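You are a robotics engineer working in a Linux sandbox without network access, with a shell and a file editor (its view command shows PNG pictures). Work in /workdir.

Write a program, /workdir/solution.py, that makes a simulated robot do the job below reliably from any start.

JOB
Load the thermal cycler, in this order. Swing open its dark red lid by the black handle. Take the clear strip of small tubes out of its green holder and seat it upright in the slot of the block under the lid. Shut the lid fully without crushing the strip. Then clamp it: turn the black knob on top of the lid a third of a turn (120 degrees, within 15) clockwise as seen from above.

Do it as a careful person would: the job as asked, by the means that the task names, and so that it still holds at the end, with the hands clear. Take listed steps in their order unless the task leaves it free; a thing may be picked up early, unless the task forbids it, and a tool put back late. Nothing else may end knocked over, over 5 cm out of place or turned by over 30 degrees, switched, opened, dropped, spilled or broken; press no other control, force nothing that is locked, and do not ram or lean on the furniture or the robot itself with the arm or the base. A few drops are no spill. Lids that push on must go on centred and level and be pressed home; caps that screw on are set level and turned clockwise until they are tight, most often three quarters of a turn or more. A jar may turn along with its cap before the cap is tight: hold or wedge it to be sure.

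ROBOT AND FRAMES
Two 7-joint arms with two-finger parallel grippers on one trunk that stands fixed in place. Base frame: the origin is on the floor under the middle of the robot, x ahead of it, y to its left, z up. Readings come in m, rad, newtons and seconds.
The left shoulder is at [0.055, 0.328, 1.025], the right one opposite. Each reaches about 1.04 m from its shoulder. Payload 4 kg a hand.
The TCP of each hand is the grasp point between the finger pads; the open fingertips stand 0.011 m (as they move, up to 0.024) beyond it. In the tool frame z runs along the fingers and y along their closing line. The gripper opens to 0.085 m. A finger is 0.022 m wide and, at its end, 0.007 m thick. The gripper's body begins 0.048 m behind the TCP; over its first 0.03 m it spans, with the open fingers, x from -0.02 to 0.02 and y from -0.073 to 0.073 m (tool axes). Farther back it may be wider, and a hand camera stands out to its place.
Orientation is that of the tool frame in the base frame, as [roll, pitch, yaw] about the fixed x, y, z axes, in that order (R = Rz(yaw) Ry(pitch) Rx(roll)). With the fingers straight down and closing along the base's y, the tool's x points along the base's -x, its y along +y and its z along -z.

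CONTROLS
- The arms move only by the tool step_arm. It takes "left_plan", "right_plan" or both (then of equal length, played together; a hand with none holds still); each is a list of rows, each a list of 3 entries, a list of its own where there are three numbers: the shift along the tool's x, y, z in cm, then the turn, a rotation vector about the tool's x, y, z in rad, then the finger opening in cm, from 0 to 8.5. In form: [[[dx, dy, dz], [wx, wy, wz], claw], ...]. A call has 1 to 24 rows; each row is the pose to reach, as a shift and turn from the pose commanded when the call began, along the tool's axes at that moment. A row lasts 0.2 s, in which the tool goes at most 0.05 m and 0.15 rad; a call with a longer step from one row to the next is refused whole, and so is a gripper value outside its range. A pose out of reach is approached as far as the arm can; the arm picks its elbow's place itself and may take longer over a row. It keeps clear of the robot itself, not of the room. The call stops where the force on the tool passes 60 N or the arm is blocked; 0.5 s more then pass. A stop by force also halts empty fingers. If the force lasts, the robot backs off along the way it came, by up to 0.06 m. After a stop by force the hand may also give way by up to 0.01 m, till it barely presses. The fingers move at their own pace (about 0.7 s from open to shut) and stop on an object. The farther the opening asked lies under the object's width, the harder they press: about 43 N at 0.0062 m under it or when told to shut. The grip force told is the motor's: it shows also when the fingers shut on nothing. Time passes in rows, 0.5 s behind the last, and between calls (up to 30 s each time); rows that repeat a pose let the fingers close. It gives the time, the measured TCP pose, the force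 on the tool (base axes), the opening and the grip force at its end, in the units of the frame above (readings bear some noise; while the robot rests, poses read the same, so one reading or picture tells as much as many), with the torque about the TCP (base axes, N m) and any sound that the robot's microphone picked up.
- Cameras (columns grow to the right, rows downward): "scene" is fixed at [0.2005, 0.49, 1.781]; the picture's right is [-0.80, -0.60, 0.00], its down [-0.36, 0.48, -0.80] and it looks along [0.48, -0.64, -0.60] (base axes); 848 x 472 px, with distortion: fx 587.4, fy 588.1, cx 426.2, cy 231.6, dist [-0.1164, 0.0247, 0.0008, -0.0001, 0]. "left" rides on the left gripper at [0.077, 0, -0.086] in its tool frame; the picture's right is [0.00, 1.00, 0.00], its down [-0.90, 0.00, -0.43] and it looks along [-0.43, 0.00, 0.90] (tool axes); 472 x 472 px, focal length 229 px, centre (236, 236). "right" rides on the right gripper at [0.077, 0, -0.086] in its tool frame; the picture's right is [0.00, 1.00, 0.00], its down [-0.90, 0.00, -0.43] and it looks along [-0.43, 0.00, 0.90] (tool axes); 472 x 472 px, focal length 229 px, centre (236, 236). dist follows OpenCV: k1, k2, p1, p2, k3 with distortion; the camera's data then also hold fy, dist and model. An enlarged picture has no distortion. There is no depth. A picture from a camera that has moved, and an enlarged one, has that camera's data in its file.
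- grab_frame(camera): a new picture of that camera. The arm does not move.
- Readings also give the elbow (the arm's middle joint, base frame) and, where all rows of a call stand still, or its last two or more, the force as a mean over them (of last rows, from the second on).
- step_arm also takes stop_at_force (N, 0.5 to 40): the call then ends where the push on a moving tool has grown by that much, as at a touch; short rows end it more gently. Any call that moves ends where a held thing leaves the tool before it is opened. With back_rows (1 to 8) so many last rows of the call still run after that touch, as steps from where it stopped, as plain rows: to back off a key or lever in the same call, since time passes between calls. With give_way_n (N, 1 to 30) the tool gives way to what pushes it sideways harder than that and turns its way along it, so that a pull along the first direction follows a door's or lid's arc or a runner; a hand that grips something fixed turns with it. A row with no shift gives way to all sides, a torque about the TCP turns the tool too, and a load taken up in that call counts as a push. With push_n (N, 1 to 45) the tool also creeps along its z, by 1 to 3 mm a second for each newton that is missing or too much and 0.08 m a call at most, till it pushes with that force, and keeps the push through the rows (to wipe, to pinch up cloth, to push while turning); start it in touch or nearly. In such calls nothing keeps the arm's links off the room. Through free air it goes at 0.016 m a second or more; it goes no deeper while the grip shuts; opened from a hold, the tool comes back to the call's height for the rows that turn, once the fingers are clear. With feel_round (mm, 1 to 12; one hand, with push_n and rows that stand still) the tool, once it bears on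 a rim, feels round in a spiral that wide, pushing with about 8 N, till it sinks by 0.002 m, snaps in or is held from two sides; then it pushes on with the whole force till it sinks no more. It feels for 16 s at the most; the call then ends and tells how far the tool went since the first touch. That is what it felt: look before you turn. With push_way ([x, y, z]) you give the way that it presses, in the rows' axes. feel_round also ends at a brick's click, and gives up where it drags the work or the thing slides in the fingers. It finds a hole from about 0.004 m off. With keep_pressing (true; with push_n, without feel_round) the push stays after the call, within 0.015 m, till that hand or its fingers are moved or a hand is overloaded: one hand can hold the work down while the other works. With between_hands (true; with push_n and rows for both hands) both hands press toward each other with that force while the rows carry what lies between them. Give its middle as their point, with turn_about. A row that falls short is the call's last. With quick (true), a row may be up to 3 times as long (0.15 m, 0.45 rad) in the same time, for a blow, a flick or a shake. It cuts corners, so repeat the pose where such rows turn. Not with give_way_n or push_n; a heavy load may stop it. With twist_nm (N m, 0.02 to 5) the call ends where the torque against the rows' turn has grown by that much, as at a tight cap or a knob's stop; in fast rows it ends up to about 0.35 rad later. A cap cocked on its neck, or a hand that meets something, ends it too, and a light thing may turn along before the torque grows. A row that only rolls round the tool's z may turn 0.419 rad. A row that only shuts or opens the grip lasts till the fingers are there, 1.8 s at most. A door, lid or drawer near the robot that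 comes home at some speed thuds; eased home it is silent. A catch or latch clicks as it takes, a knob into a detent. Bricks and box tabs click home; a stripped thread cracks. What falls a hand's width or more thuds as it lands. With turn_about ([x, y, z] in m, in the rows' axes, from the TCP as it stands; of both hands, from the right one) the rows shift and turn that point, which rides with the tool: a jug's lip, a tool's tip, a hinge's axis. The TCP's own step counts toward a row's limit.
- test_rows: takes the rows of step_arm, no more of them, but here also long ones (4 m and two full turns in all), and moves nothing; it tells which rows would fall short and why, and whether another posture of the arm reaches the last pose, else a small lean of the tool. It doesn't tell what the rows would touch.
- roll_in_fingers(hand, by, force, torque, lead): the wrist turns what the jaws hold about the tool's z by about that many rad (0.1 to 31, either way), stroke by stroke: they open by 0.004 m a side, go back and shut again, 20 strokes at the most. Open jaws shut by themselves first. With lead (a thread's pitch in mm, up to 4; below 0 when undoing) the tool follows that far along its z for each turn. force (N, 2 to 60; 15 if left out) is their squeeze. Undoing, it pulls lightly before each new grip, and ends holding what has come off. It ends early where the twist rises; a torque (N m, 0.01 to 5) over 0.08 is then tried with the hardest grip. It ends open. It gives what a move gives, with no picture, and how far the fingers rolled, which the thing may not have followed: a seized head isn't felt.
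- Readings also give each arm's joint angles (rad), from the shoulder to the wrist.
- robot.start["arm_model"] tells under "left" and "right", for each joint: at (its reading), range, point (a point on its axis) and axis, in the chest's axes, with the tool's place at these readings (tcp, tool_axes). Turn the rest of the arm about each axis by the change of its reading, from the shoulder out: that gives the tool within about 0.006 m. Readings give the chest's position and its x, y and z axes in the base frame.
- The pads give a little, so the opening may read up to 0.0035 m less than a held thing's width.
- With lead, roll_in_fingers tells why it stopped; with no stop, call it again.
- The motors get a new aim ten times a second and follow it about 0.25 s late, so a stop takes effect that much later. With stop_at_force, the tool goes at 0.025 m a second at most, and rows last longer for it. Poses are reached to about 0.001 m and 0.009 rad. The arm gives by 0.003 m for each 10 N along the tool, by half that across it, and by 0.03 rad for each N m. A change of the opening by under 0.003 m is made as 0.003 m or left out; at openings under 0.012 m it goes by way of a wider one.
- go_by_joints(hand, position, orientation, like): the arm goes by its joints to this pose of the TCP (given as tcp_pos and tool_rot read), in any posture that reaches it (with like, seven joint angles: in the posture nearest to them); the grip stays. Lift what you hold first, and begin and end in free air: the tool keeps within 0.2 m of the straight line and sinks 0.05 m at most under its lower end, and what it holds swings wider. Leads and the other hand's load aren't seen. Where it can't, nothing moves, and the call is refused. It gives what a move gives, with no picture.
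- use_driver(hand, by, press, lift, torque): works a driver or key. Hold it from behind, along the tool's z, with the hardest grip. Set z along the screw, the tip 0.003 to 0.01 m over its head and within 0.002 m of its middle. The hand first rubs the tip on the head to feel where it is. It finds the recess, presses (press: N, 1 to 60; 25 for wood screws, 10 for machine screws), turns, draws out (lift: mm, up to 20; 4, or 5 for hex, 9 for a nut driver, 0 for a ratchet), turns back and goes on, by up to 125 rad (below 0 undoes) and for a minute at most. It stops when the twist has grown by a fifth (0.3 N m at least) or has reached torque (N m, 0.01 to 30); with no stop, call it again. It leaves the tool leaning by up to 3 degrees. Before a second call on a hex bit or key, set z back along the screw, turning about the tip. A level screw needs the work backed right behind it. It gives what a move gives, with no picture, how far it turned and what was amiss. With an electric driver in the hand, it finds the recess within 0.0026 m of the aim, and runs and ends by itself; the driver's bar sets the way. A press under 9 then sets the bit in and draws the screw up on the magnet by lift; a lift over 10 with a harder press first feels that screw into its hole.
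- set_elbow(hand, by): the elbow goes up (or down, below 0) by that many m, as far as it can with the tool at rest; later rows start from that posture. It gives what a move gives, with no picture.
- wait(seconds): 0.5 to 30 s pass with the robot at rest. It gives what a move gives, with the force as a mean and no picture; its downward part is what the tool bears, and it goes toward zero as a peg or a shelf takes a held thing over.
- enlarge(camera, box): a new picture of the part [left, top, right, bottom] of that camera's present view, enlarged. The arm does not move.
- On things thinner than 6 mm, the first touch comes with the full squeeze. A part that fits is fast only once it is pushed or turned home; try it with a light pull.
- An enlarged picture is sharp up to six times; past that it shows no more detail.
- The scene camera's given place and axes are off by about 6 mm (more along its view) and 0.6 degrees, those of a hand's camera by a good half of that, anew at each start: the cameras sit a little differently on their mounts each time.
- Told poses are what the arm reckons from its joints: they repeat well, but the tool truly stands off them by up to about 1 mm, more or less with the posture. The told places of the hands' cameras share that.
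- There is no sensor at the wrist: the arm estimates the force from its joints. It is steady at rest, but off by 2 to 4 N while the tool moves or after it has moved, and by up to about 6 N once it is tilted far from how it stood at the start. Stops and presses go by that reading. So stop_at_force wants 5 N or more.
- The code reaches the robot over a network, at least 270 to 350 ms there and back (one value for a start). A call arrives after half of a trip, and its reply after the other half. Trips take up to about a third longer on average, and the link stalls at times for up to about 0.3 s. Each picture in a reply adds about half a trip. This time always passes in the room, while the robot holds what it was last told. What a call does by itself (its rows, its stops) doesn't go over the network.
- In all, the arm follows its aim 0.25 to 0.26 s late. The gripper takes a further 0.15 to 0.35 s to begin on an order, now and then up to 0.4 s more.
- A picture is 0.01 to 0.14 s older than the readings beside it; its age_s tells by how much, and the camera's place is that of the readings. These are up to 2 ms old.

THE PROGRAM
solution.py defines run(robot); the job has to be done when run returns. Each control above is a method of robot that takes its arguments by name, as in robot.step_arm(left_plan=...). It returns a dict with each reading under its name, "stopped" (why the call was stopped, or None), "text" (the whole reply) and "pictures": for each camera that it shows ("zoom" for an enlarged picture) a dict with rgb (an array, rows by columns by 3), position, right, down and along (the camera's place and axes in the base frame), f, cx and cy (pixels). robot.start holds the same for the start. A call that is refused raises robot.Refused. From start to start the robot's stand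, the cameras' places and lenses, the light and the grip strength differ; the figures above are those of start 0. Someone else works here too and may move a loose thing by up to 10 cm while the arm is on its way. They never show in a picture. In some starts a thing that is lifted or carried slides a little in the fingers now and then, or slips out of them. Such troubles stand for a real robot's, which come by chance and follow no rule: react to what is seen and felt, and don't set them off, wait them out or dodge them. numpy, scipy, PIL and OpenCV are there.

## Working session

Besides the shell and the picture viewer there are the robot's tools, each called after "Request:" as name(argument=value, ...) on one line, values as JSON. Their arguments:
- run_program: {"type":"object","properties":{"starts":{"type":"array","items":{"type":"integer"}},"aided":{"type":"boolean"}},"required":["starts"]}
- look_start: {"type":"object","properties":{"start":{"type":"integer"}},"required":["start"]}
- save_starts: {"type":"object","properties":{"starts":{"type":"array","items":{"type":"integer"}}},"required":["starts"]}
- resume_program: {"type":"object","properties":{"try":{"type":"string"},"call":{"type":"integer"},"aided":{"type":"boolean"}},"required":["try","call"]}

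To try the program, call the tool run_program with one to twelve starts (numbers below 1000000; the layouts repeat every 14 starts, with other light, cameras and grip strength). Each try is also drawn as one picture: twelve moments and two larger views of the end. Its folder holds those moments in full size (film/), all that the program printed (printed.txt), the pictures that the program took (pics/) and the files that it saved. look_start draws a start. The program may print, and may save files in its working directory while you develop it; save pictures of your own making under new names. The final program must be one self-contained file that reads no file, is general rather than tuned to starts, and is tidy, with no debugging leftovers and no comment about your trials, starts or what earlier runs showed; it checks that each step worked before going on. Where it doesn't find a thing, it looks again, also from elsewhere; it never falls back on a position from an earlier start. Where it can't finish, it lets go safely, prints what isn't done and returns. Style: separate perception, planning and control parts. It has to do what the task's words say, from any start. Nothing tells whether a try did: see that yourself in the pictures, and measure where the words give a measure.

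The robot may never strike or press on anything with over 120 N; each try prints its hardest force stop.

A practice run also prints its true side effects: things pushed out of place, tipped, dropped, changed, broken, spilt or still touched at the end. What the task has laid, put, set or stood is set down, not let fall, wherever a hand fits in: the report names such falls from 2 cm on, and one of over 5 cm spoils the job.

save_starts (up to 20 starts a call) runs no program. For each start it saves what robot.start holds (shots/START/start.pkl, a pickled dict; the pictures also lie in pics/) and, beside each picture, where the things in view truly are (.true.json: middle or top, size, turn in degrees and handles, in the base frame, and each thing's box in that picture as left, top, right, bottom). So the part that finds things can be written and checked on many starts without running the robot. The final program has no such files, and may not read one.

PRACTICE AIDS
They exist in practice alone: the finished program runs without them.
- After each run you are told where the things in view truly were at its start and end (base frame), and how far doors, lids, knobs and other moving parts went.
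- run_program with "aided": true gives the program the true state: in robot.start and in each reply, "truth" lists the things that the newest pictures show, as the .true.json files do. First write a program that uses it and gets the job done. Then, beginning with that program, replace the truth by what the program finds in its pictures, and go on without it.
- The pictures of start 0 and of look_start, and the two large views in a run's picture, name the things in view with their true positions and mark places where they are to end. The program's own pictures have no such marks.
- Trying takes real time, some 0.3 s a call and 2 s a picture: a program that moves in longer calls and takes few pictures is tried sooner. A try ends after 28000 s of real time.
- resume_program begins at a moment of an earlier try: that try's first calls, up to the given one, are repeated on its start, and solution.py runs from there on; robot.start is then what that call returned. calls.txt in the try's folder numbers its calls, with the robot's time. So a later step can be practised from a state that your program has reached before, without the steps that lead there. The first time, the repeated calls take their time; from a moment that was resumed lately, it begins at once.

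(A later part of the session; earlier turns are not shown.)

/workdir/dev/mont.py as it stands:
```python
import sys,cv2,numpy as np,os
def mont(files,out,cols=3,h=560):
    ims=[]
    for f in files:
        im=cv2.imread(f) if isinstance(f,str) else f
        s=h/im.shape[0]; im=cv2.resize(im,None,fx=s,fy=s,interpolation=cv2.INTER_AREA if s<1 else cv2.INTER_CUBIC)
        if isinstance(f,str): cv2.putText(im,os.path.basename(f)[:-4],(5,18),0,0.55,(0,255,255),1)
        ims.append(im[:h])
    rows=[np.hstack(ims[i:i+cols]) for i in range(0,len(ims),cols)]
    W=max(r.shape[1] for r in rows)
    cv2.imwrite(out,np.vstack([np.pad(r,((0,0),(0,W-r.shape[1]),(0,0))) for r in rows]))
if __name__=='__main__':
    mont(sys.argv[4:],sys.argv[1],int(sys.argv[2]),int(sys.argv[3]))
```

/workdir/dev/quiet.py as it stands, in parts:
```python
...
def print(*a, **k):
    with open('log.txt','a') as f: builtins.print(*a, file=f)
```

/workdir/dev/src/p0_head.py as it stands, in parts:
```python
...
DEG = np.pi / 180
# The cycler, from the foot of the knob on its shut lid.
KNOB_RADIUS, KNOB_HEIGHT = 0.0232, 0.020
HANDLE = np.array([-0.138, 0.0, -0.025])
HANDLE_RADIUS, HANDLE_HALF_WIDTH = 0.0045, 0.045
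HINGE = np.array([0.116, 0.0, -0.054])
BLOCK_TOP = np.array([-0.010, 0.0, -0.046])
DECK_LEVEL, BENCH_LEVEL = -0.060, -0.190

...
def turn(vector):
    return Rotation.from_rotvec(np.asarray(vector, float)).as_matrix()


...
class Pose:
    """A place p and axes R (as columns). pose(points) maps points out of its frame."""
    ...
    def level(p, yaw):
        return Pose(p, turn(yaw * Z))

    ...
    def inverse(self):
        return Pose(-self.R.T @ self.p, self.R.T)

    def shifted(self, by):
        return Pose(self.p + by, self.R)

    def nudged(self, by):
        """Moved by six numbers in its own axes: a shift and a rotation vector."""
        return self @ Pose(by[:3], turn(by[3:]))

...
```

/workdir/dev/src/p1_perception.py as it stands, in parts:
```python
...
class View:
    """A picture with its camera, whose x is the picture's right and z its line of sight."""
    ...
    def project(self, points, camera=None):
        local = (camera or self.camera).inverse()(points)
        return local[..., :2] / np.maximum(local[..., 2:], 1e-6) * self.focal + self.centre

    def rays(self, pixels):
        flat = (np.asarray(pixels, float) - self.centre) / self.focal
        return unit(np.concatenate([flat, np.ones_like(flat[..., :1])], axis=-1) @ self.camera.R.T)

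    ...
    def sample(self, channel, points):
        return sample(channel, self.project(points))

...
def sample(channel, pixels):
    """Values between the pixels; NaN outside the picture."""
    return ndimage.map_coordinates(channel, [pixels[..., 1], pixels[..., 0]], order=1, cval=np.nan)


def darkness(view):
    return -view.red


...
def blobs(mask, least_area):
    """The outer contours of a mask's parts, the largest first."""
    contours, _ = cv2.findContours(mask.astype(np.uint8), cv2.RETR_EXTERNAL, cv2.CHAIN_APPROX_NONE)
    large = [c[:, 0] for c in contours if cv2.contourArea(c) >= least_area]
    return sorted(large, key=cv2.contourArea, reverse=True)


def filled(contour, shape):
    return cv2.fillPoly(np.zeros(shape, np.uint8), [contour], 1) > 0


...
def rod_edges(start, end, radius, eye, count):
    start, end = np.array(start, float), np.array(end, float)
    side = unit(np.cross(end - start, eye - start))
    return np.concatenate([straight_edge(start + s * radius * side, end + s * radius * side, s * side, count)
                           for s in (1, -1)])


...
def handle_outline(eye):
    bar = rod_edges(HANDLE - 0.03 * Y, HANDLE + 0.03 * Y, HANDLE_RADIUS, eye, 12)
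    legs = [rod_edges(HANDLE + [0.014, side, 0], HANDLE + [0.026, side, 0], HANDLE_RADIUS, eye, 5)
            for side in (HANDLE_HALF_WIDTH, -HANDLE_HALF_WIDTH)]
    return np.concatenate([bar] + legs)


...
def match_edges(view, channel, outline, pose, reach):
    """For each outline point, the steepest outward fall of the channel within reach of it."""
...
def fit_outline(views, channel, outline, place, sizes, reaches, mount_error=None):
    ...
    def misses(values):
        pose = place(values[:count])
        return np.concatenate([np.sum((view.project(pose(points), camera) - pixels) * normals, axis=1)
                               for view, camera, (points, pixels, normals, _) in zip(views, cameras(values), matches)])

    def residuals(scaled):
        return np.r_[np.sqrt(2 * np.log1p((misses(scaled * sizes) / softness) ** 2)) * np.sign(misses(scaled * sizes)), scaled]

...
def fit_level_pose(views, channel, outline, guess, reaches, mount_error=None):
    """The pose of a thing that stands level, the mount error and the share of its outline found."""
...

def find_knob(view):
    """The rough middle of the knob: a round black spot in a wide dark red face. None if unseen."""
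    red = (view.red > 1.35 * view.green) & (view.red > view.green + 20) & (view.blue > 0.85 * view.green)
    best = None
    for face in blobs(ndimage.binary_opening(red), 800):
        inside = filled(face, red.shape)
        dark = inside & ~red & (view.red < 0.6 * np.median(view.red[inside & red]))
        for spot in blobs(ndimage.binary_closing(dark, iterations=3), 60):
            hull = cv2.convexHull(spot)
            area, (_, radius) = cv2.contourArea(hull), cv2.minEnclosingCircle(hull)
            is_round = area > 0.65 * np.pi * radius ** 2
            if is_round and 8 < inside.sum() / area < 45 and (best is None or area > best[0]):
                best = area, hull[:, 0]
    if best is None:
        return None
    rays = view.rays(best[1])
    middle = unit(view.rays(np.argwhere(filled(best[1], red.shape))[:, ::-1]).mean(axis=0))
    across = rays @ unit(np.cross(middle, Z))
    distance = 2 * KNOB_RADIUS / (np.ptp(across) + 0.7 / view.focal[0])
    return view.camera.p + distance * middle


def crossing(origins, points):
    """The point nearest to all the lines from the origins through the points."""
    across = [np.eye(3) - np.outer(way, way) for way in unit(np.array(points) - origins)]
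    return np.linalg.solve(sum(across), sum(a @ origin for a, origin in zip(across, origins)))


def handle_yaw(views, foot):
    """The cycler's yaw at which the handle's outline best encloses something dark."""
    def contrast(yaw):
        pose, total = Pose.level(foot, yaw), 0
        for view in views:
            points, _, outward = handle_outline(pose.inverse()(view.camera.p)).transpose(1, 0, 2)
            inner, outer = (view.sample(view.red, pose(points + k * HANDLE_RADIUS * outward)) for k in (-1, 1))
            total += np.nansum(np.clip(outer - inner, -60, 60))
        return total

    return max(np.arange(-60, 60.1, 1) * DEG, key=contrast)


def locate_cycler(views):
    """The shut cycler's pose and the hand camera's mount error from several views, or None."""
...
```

View /workdir/my/a.png

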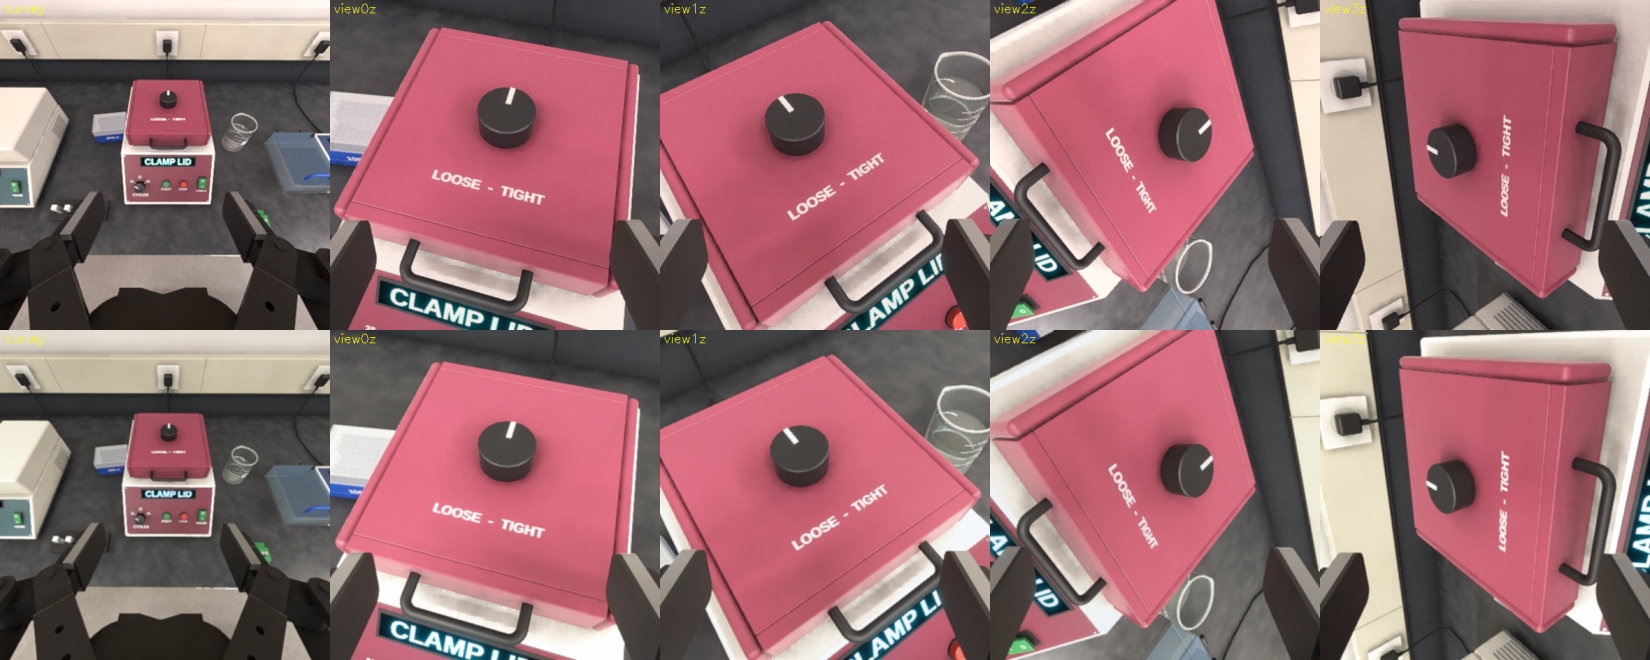

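```bash
cd /workdir/dev; cat > base.py <<'EOF'
import pickle,glob,sys,time,os
from mont import mont
SRC=''.join(open(f).read() for f in sorted(glob.glob('/workdir/dev/src/p*.py')))
exec(SRC)
np.set_printoptions(precision=2,suppress=True,linewidth=170)
def th(tr,n):
    for t in tr or []:
        if t['name']==n: return t
RUNS=['../runs/004_start1']+sorted(glob.glob('../runs/005*'))
def load(r): return {s['tag']:s for s in pickle.load(open(r+'/shots.pkl','rb'))}
def draw(v,channel,outline,pose,reach=0.001,s=2):
    im=cv2.resize(v.rgb[:,:,::-1].astype(np.uint8),None,fx=s,fy=s)
    P=outline(pose.inverse()(v.camera.p))[:,0]
    for u in v.project(pose(P)): cv2.circle(im,tuple(int(a) for a in (u+0.5)*s),1,(0,255,255),-1)
    _,px,_,_=match_edges(v,channel(v),outline,pose,reach)
    for u in px: cv2.circle(im,tuple(int(a) for a in (u+0.5)*s),1,(255,255,0),-1)
    return im
EOF
cat > t.py <<'EOF'
from base import *
S=load('../runs/005_start11'); V=[View(S[f'view{i}z']['pic']) for i in range(4)]
K=[find_knob(v) for v in V]; print([k*1000 for k in K])
foot=crossing(np.array([v.camera.p for v in V]),K)-0.01*Z; y=handle_yaw(V,foot); print(foot*1000,y/DEG)
pose,m,sh=fit_level_pose(V,darkness,lid_outline,Pose.level(foot,y),(0.008,0.004,0.002,0.001),np.zeros(6)); print(pose.p*1000,m*1000,sh)
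ims=[draw(v,darkness,lid_outline,pose) for v in V]
S=load('../runs/004_start1'); V=[View(S[f'view{i}z']['pic']) for i in range(4)]
pose,m,sh=locate_cycler(V)
ims+=[draw(v,darkness,lid_outline,pose) for v in V[::3]]
mont(ims,'../my/a.png',3,640)
EOF
python3 t.py
```

```text
[array([ 895.01,  140.02, 1118.76]), array([ 895.36,  143.78, 1119.66]), array([ 894.97,  148.07, 1112.78]), array([ 894.79,  134.04, 1110.84])]
[ 905.42  140.32 1093.74] 41.0
[ 898.12  140.59 1096.51] [ -0.47  -0.27  14.35 -10.07   5.35  -5.78] 0.4880952380952381
```

View /workdir/my/a.png

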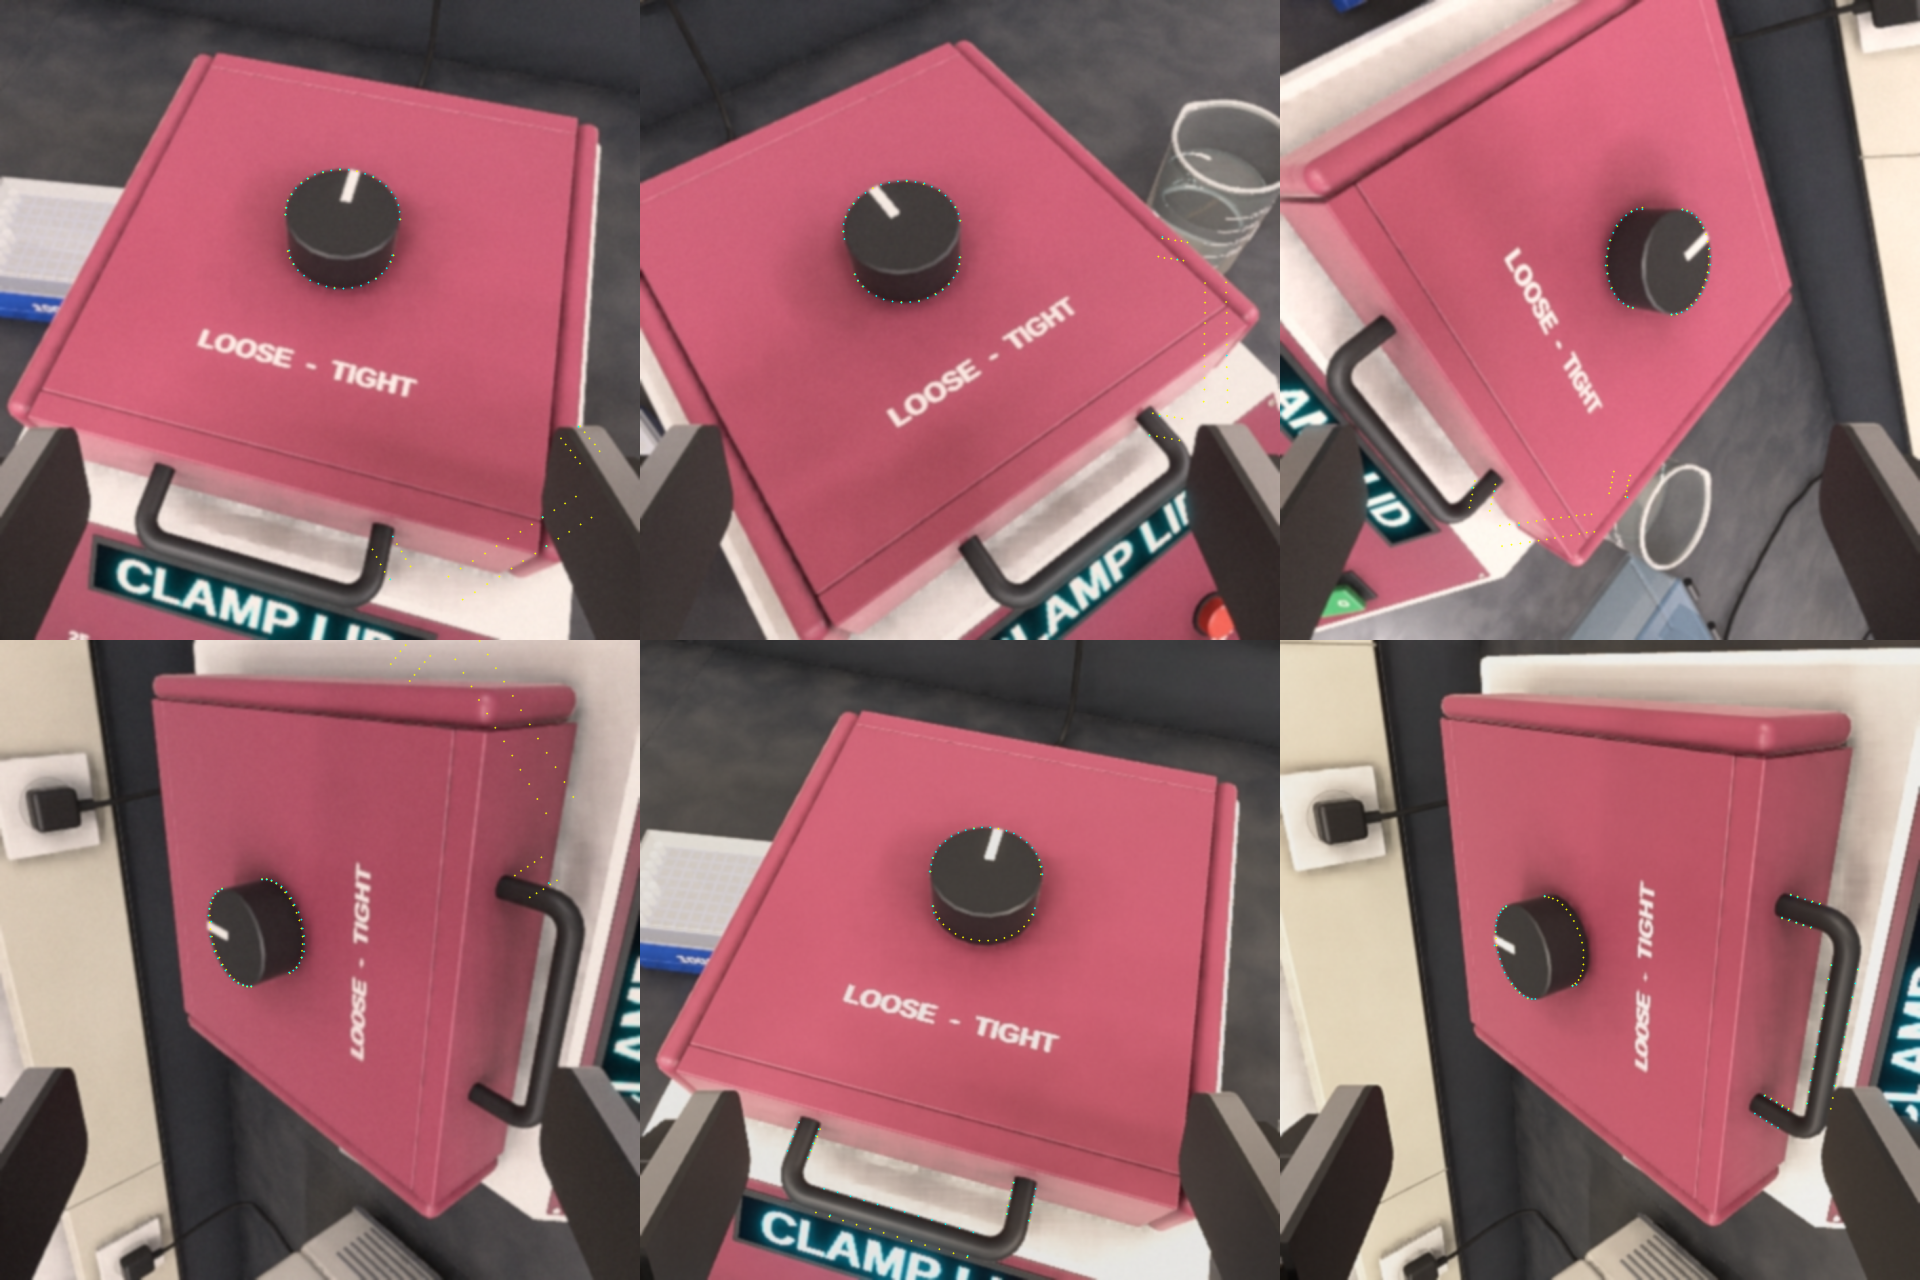

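```bash
cd /workdir/dev; cat > t.py <<'EOF'
import base
from base import *
M=pickle.load(open('mounts.pkl','rb'))
# joint fit of sizes with the true cycler pose and free mounts
data=[]
for r in RUNS:
    if r not in M: continue
    S=load(r); kn=np.array(th(S['view0']['truth'],'cycler clamp knob')['pivot'])
    data.append((kn,[View(S[f'view{i}z']['pic'],M[r]) for i in range(4)],M[r].copy(),S))
def outl(d,eye):
    R,top,bot,hx,hz,hr,hw=d
    rows=[]
    for a in np.arange(0,360,9)*DEG:
        o=turn(a*Z)@X; f=o@(eye-0.023*o)>0
        rows.append([R*o+(bot if f else top)*Z,np.cross(Z,o),o])
    H=np.array([hx,0,hz])
    return np.concatenate([np.array(rows),rod_edges(H-0.03*Y,H+0.03*Y,hr,eye,12)]+[rod_edges(H+[0.014,s,0],H+[0.026,s,0],hr,eye,5) for s in (hw,-hw)])
d=np.array([0.0232,0.020,-0.002,-0.138,-0.025,0.0045,0.045])
ms=np.array([m for _,_,m,_ in data]); sl=np.zeros((len(data),4,3))
for reach in (0.004,0.002,0.001):
    obs=[]
    for i,(kn,V,_,_) in enumerate(data):
        for j,v in enumerate(V):
            v.camera=v.told.nudged(ms[i]).shifted(sl[i,j]); eye=v.camera.p-kn
            O=outl(d,eye); P,px,n,_=match_edges(v,darkness(v),lambda e:O,Pose(kn),reach)
            idx=[int(np.argmin(np.linalg.norm(O[:,0]-p,axis=1))) for p in P]
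            J=np.stack([(outl(d+1e-5*np.eye(7)[k],eye)[idx,0]-P)/1e-5 for k in range(7)],-1)
            obs.append((i,j,v,kn,P,J,px,n))
    d0=d.copy(); N=len(data)
    def f(x):
        dd=x[:7]; m=x[7:7+6*N].reshape(N,6); s=x[7+6*N:].reshape(N,4,3)
        r=[np.sum((v.project(kn+P+J@(dd-d0),v.told.nudged(m[i]).shifted(s[i,j]))-px)*n,1) for i,j,v,kn,P,J,px,n in obs]
        r=np.concatenate(r); r=np.sign(r)*np.sqrt(2*np.log1p((r/0.7)**2))
        return np.r_[r,(m/np.r_[[0.004]*3,[0.006]*3]).ravel(),s.ravel()/0.0003]
    x=least_squares(f,np.r_[d,ms.ravel(),sl.ravel()],x_scale=0.001,max_nfev=8).x
    d=x[:7]; ms=x[7:7+6*N].reshape(N,6); sl=x[7+6*N:].reshape(N,4,3); print(d*1000, sl.mean(0).ravel()*1000, sl.std()*1000, ms.mean(0)*1000)
EOF
time python3 t.py
```

```text
[  23.36   20.32   -2.21 -137.3   -23.59    4.27   44.76] [-0.05 -0.02  0.06  0.08 -0.01 -0.05  0.02  0.08  0.02 -0.02  0.1  -0.03] 0.5838460793153516 [-0.42 -0.02  1.13 -0.44  0.83 -0.86]
[  23.39   20.4    -2.2  -137.39  -23.61    4.27   44.8 ] [-0.06 -0.01  0.08  0.05 -0.01 -0.02  0.03  0.07 -0.02 -0.01  0.12 -0.05] 0.5932585116394529 [-0.46 -0.05  0.88 -0.59  0.99 -0.9 ]
[  23.4    20.4    -2.2  -137.4   -23.61    4.26   44.81] [-0.06 -0.01  0.08  0.05 -0.01 -0.01  0.03  0.07 -0.02 -0.01  0.12 -0.05] 0.592914433333886 [-0.46 -0.05  0.85 -0.61  1.01 -0.9 ]
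real	0m13.042s
user	0m17.229s
sys	0m0.360s
```

```bash
cd /workdir/dev; python3 - <<'EOF'
import re
s=open('src/p0_head.py').read()
s=s.replace("0.0232, 0.020","0.0234, 0.0226").replace("[-0.138, 0.0, -0.025]","[-0.1374, 0.0, -0.0215]").replace("0.0045, 0.045","0.0043, 0.045").replace("0.0, -0.054]","0.0, -0.051]").replace("0.0, -0.046]","0.0, -0.043]").replace("-0.060, -0.190","-0.057, -0.187")
open('src/p0_head.py','w').write(s)
s=open('src/p1_perception.py').read()
a=s.index('def find_knob'); 
s=s[:a]+'''def find_knob(view):
    """The rough foot of the knob: a round black spot in a wide dark red face. None if unseen."""
    red = (view.red > 1.35 * view.green) & (view.red > view.green + 20) & (view.blue > 0.85 * view.green)
    best = None
    for face in blobs(ndimage.binary_opening(red), 800):
        inside = filled(face, red.shape)
        dark = inside & ~red & (view.red < 0.6 * np.median(view.red[inside & red]))
        for spot in blobs(ndimage.binary_closing(dark, iterations=3), 60):
            hull = cv2.convexHull(spot)
            area, (centre, radius) = cv2.contourArea(hull), cv2.minEnclosingCircle(hull)
            is_round = area > 0.65 * np.pi * radius ** 2
            if is_round and 8 < inside.sum() / area < 55 and (best is None or radius > best[1]):
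                best = centre, radius
    if best is None:
        return None
    depth = 1.05 * KNOB_RADIUS * view.focal[0] / (best[1] + 0.5)
    ray = view.rays(best[0])
    guess = Pose(view.camera.p + ray * depth / (ray @ view.camera.R[:, 2]) - KNOB_HEIGHT / 2 * Z)
    knob, _, share = fit_level_pose([view], darkness, knob_outline, guess, (0.008, 0.004))
    return knob.p if share > 0.7 else None


def handle_contrast(view, foot, yaw):
    """How much darker the handle's place is than its surroundings, were the cycler at this yaw."""
    points, _, outward = handle_outline(Pose.level(foot, yaw).inverse()(view.camera.p)).transpose(1, 0, 2)
    best = 0
    for rise in (-0.006, -0.003, 0, 0.003, 0.006):
        pose = Pose.level(foot + rise * Z, yaw)
        inner, outer = (view.sample(view.red, pose(points + k * HANDLE_RADIUS * outward)) for k in (-1, 1))
        best = max(best, np.nansum(np.clip(outer - inner, -60, 60)))
    return best


def locate_cycler(views):
    """The shut cycler's pose and the hand camera's mount error from several views, or None."""
    seen = [(view, foot) for view in views for foot in [find_knob(view)] if foot is not None]
    if len(seen) < 3:
        return None
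    yaw = max(np.arange(-60, 60.1, 1.5) * DEG, key=lambda yaw: sum(handle_contrast(v, foot, yaw) for v, foot in seen))
    guess = Pose.level(np.mean([foot for _, foot in seen], axis=0), yaw)
    views = [view for view, _ in seen]
    pose, mount_error, _ = fit_level_pose(views, darkness, knob_outline, guess, (0.015, 0.006), np.zeros(6))
    pose, mount_error, share = fit_level_pose(views, darkness, lid_outline, pose, (0.006, 0.003, 0.0015, 0.001), mount_error)
    return (pose, mount_error, share) if share > 0.7 else None


'''
s=s.replace("""        return np.r_[np.sqrt(2 * np.log1p((misses(scaled * sizes) / softness) ** 2)) * np.sign(misses(scaled * sizes)), scaled]""","""        miss = misses(scaled * sizes) / softness
        return np.r_[np.sign(miss) * np.sqrt(2 * np.log1p(miss ** 2)), scaled]""")
open('src/p1_perception.py','w').write(s)
EOF
cat > t_cyc.py <<'EOF'
from base import *
M={}
for r in RUNS:
    S=load(r)
    kn=np.array(th(S['view0']['truth'],'cycler clamp knob')['pivot'])-0.003*Z
    k=find_knob(View(S['survey']['pic']))
    t=time.time()
    res=locate_cycler([View(S[f'view{i}z']['pic']) for i in range(4)])
    if res is None: print(r,None); continue
    pose,m,sh=res; M[r]=m
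    out=[r[-7:],(k-kn)*1000,(pose.p-kn)*1000,round(pose.yaw/DEG,2),m[:3]*1000,round(sh,2),round(time.time()-t,1)]
    st=kn+[-0.29,-0.24,-0.172]
    out.append('B')
    for tag in ('block0z','block1z'):
        b,_,s1=fit_level_pose([View(S[tag]['pic'],m)],dullness,block_outline,pose@Pose(BLOCK_TOP),(0.003,0.0015,0.0008)); out.append((b.p-kn-BLOCK_TOP)*1000)
    out.append('H')
    for tag in ('holder0z','holder1z'):
        h,_,s2=fit_level_pose([View(S[tag]['pic'],m)],greenness,holder_outline,Pose(st),(0.005,0.002,0.0008)); out.append((h.p-st)*1000)
    print(*out)
pickle.dump(M,open('mounts.pkl','wb'))
ims=[draw(View(S['block1z']['pic'],m),dullness,block_outline,b),draw(View(S['holder1z']['pic'],m),greenness,holder_outline,h)]
mont(ims,'../my/a.png',2,800)
EOF
python3 t_cyc.py
```

```text
_start1 [ 1.21 -3.34 -6.43] [-0.98 -0.15 -0.26] -0.02 [-1.74 -4.94  1.  ] 0.91 0.5 B [-0.59  0.21  1.46] [0.18 0.35 0.36] H [-0.1   0.39 -2.97] [-0.03  0.47 -2.17]
_start0 [15.21  3.94 -9.37] [ 0.64  1.01 -0.05] 0.09 [ 1.89 -0.01 -7.56] 0.93 0.5 B [1.19 0.98 0.85] [1.88 1.26 0.14] H [ 1.75  0.96 -3.11] [ 1.84  1.27 -2.27]
start10 [-16.21   2.6   16.16] [0.24 0.56 1.66] 0.01 [-0.35 -1.21  4.56] 0.94 0.5 B [0.46 0.62 2.88] [1.14 0.71 2.24] H [ 0.87 -0.2  -2.36] [ 1.01  0.3  -1.39]
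start11 [7.3  0.86 2.2 ] [-0.88  0.48 -1.61] 0.09 [ 0.64 -0.86  7.34] 0.9 0.5 B [-0.27  0.43 -0.4 ] [ 0.3   0.8  -0.91] H [-0.13  0.71 -3.89] [ 0.13  0.73 -3.1 ]
start12 [ 6.24 -4.35  1.77] [-0.01 -0.11  1.16] -0.05 [-2.27  4.48  1.82] 0.92 0.5 B [0.48 0.16 2.3 ] [1.31 0.4  1.62] H [ 0.85  0.1  -2.76] [ 0.69  0.03 -1.75]
_start2 [  6.51  -1.41 -10.53] [ 0.12 -0.9   1.59] -0.01 [-2.34 -3.81 -7.71] 0.91 0.5 B [ 0.76 -0.84  2.53] [ 1.61 -0.51  2.1 ] H [ 0.88 -1.36 -2.25] [ 1.01 -0.89 -1.28]
_start3 [ 7.64  2.66 -3.55] [-0.21  0.61  1.  ] 0.06 [ 1.02  2.   -0.51] 0.93 0.5 B [0.19 0.45 2.11] [0.8  0.69 1.22] H [ 0.41  0.28 -3.11] [ 0.28  0.84 -2.1 ]
_start4 [ 7.57  2.23 -4.63] [-1.28  1.52  0.37] 0.18 [ 3.03 -2.61 -5.09] 0.9 0.5 B [-0.86  1.49  1.5 ] [-0.25  1.53  1.21] H [-0.29  1.05 -2.35] [-0.3   1.08 -1.44]
_start5 [ 6.3  -5.59 -0.72] [-0.76 -1.72  0.06] -0.2 [-0.3   1.19  1.16] 0.93 0.5 B [-0.31 -1.48  0.16] [ 0.67 -1.15 -0.11] H [-0.44 -0.39 -4.87] [ 0.03 -0.44 -3.85]
_start6 [ 2.27 -3.98  1.94] [ 0.13 -0.52  0.12] 0.11 [-3.   -0.48  5.13] 0.92 0.5 B [ 0.46 -0.37  1.3 ] [ 1.2  -0.56  0.61] H [ 0.69 -0.69 -3.33] [ 0.91 -0.38 -2.35]
_start7 [-9.48 -0.2  11.77] [0.68 0.05 3.48] -0.09 [-3.57 -1.02  3.96] 0.93 0.5 B [1.02 0.48 3.62] [1.72 0.81 3.47] H [ 1.16 -0.53 -2.26] [ 1.02  0.1  -1.51]
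_start8 [ 9.81 -0.34 -8.98] [ 0.02 -0.08  0.82] 0.04 [ 0.7  -0.41  3.72] 0.9 0.5 B [ 0.61 -0.16  2.35] [1.11 0.03 1.48] H [ 0.97 -0.62 -1.87] [ 0.73 -0.18 -1.47]
_start9 [-0.03 -1.98 -1.48] [ 0.28 -0.36  0.48] 0.13 [-3.34 -5.11  6.55] 0.93 0.5 B [ 0.81 -0.59  1.06] [ 1.4  -0.37  0.61] H [ 1.37 -0.75 -2.37] [ 0.85 -0.25 -2.13]
```

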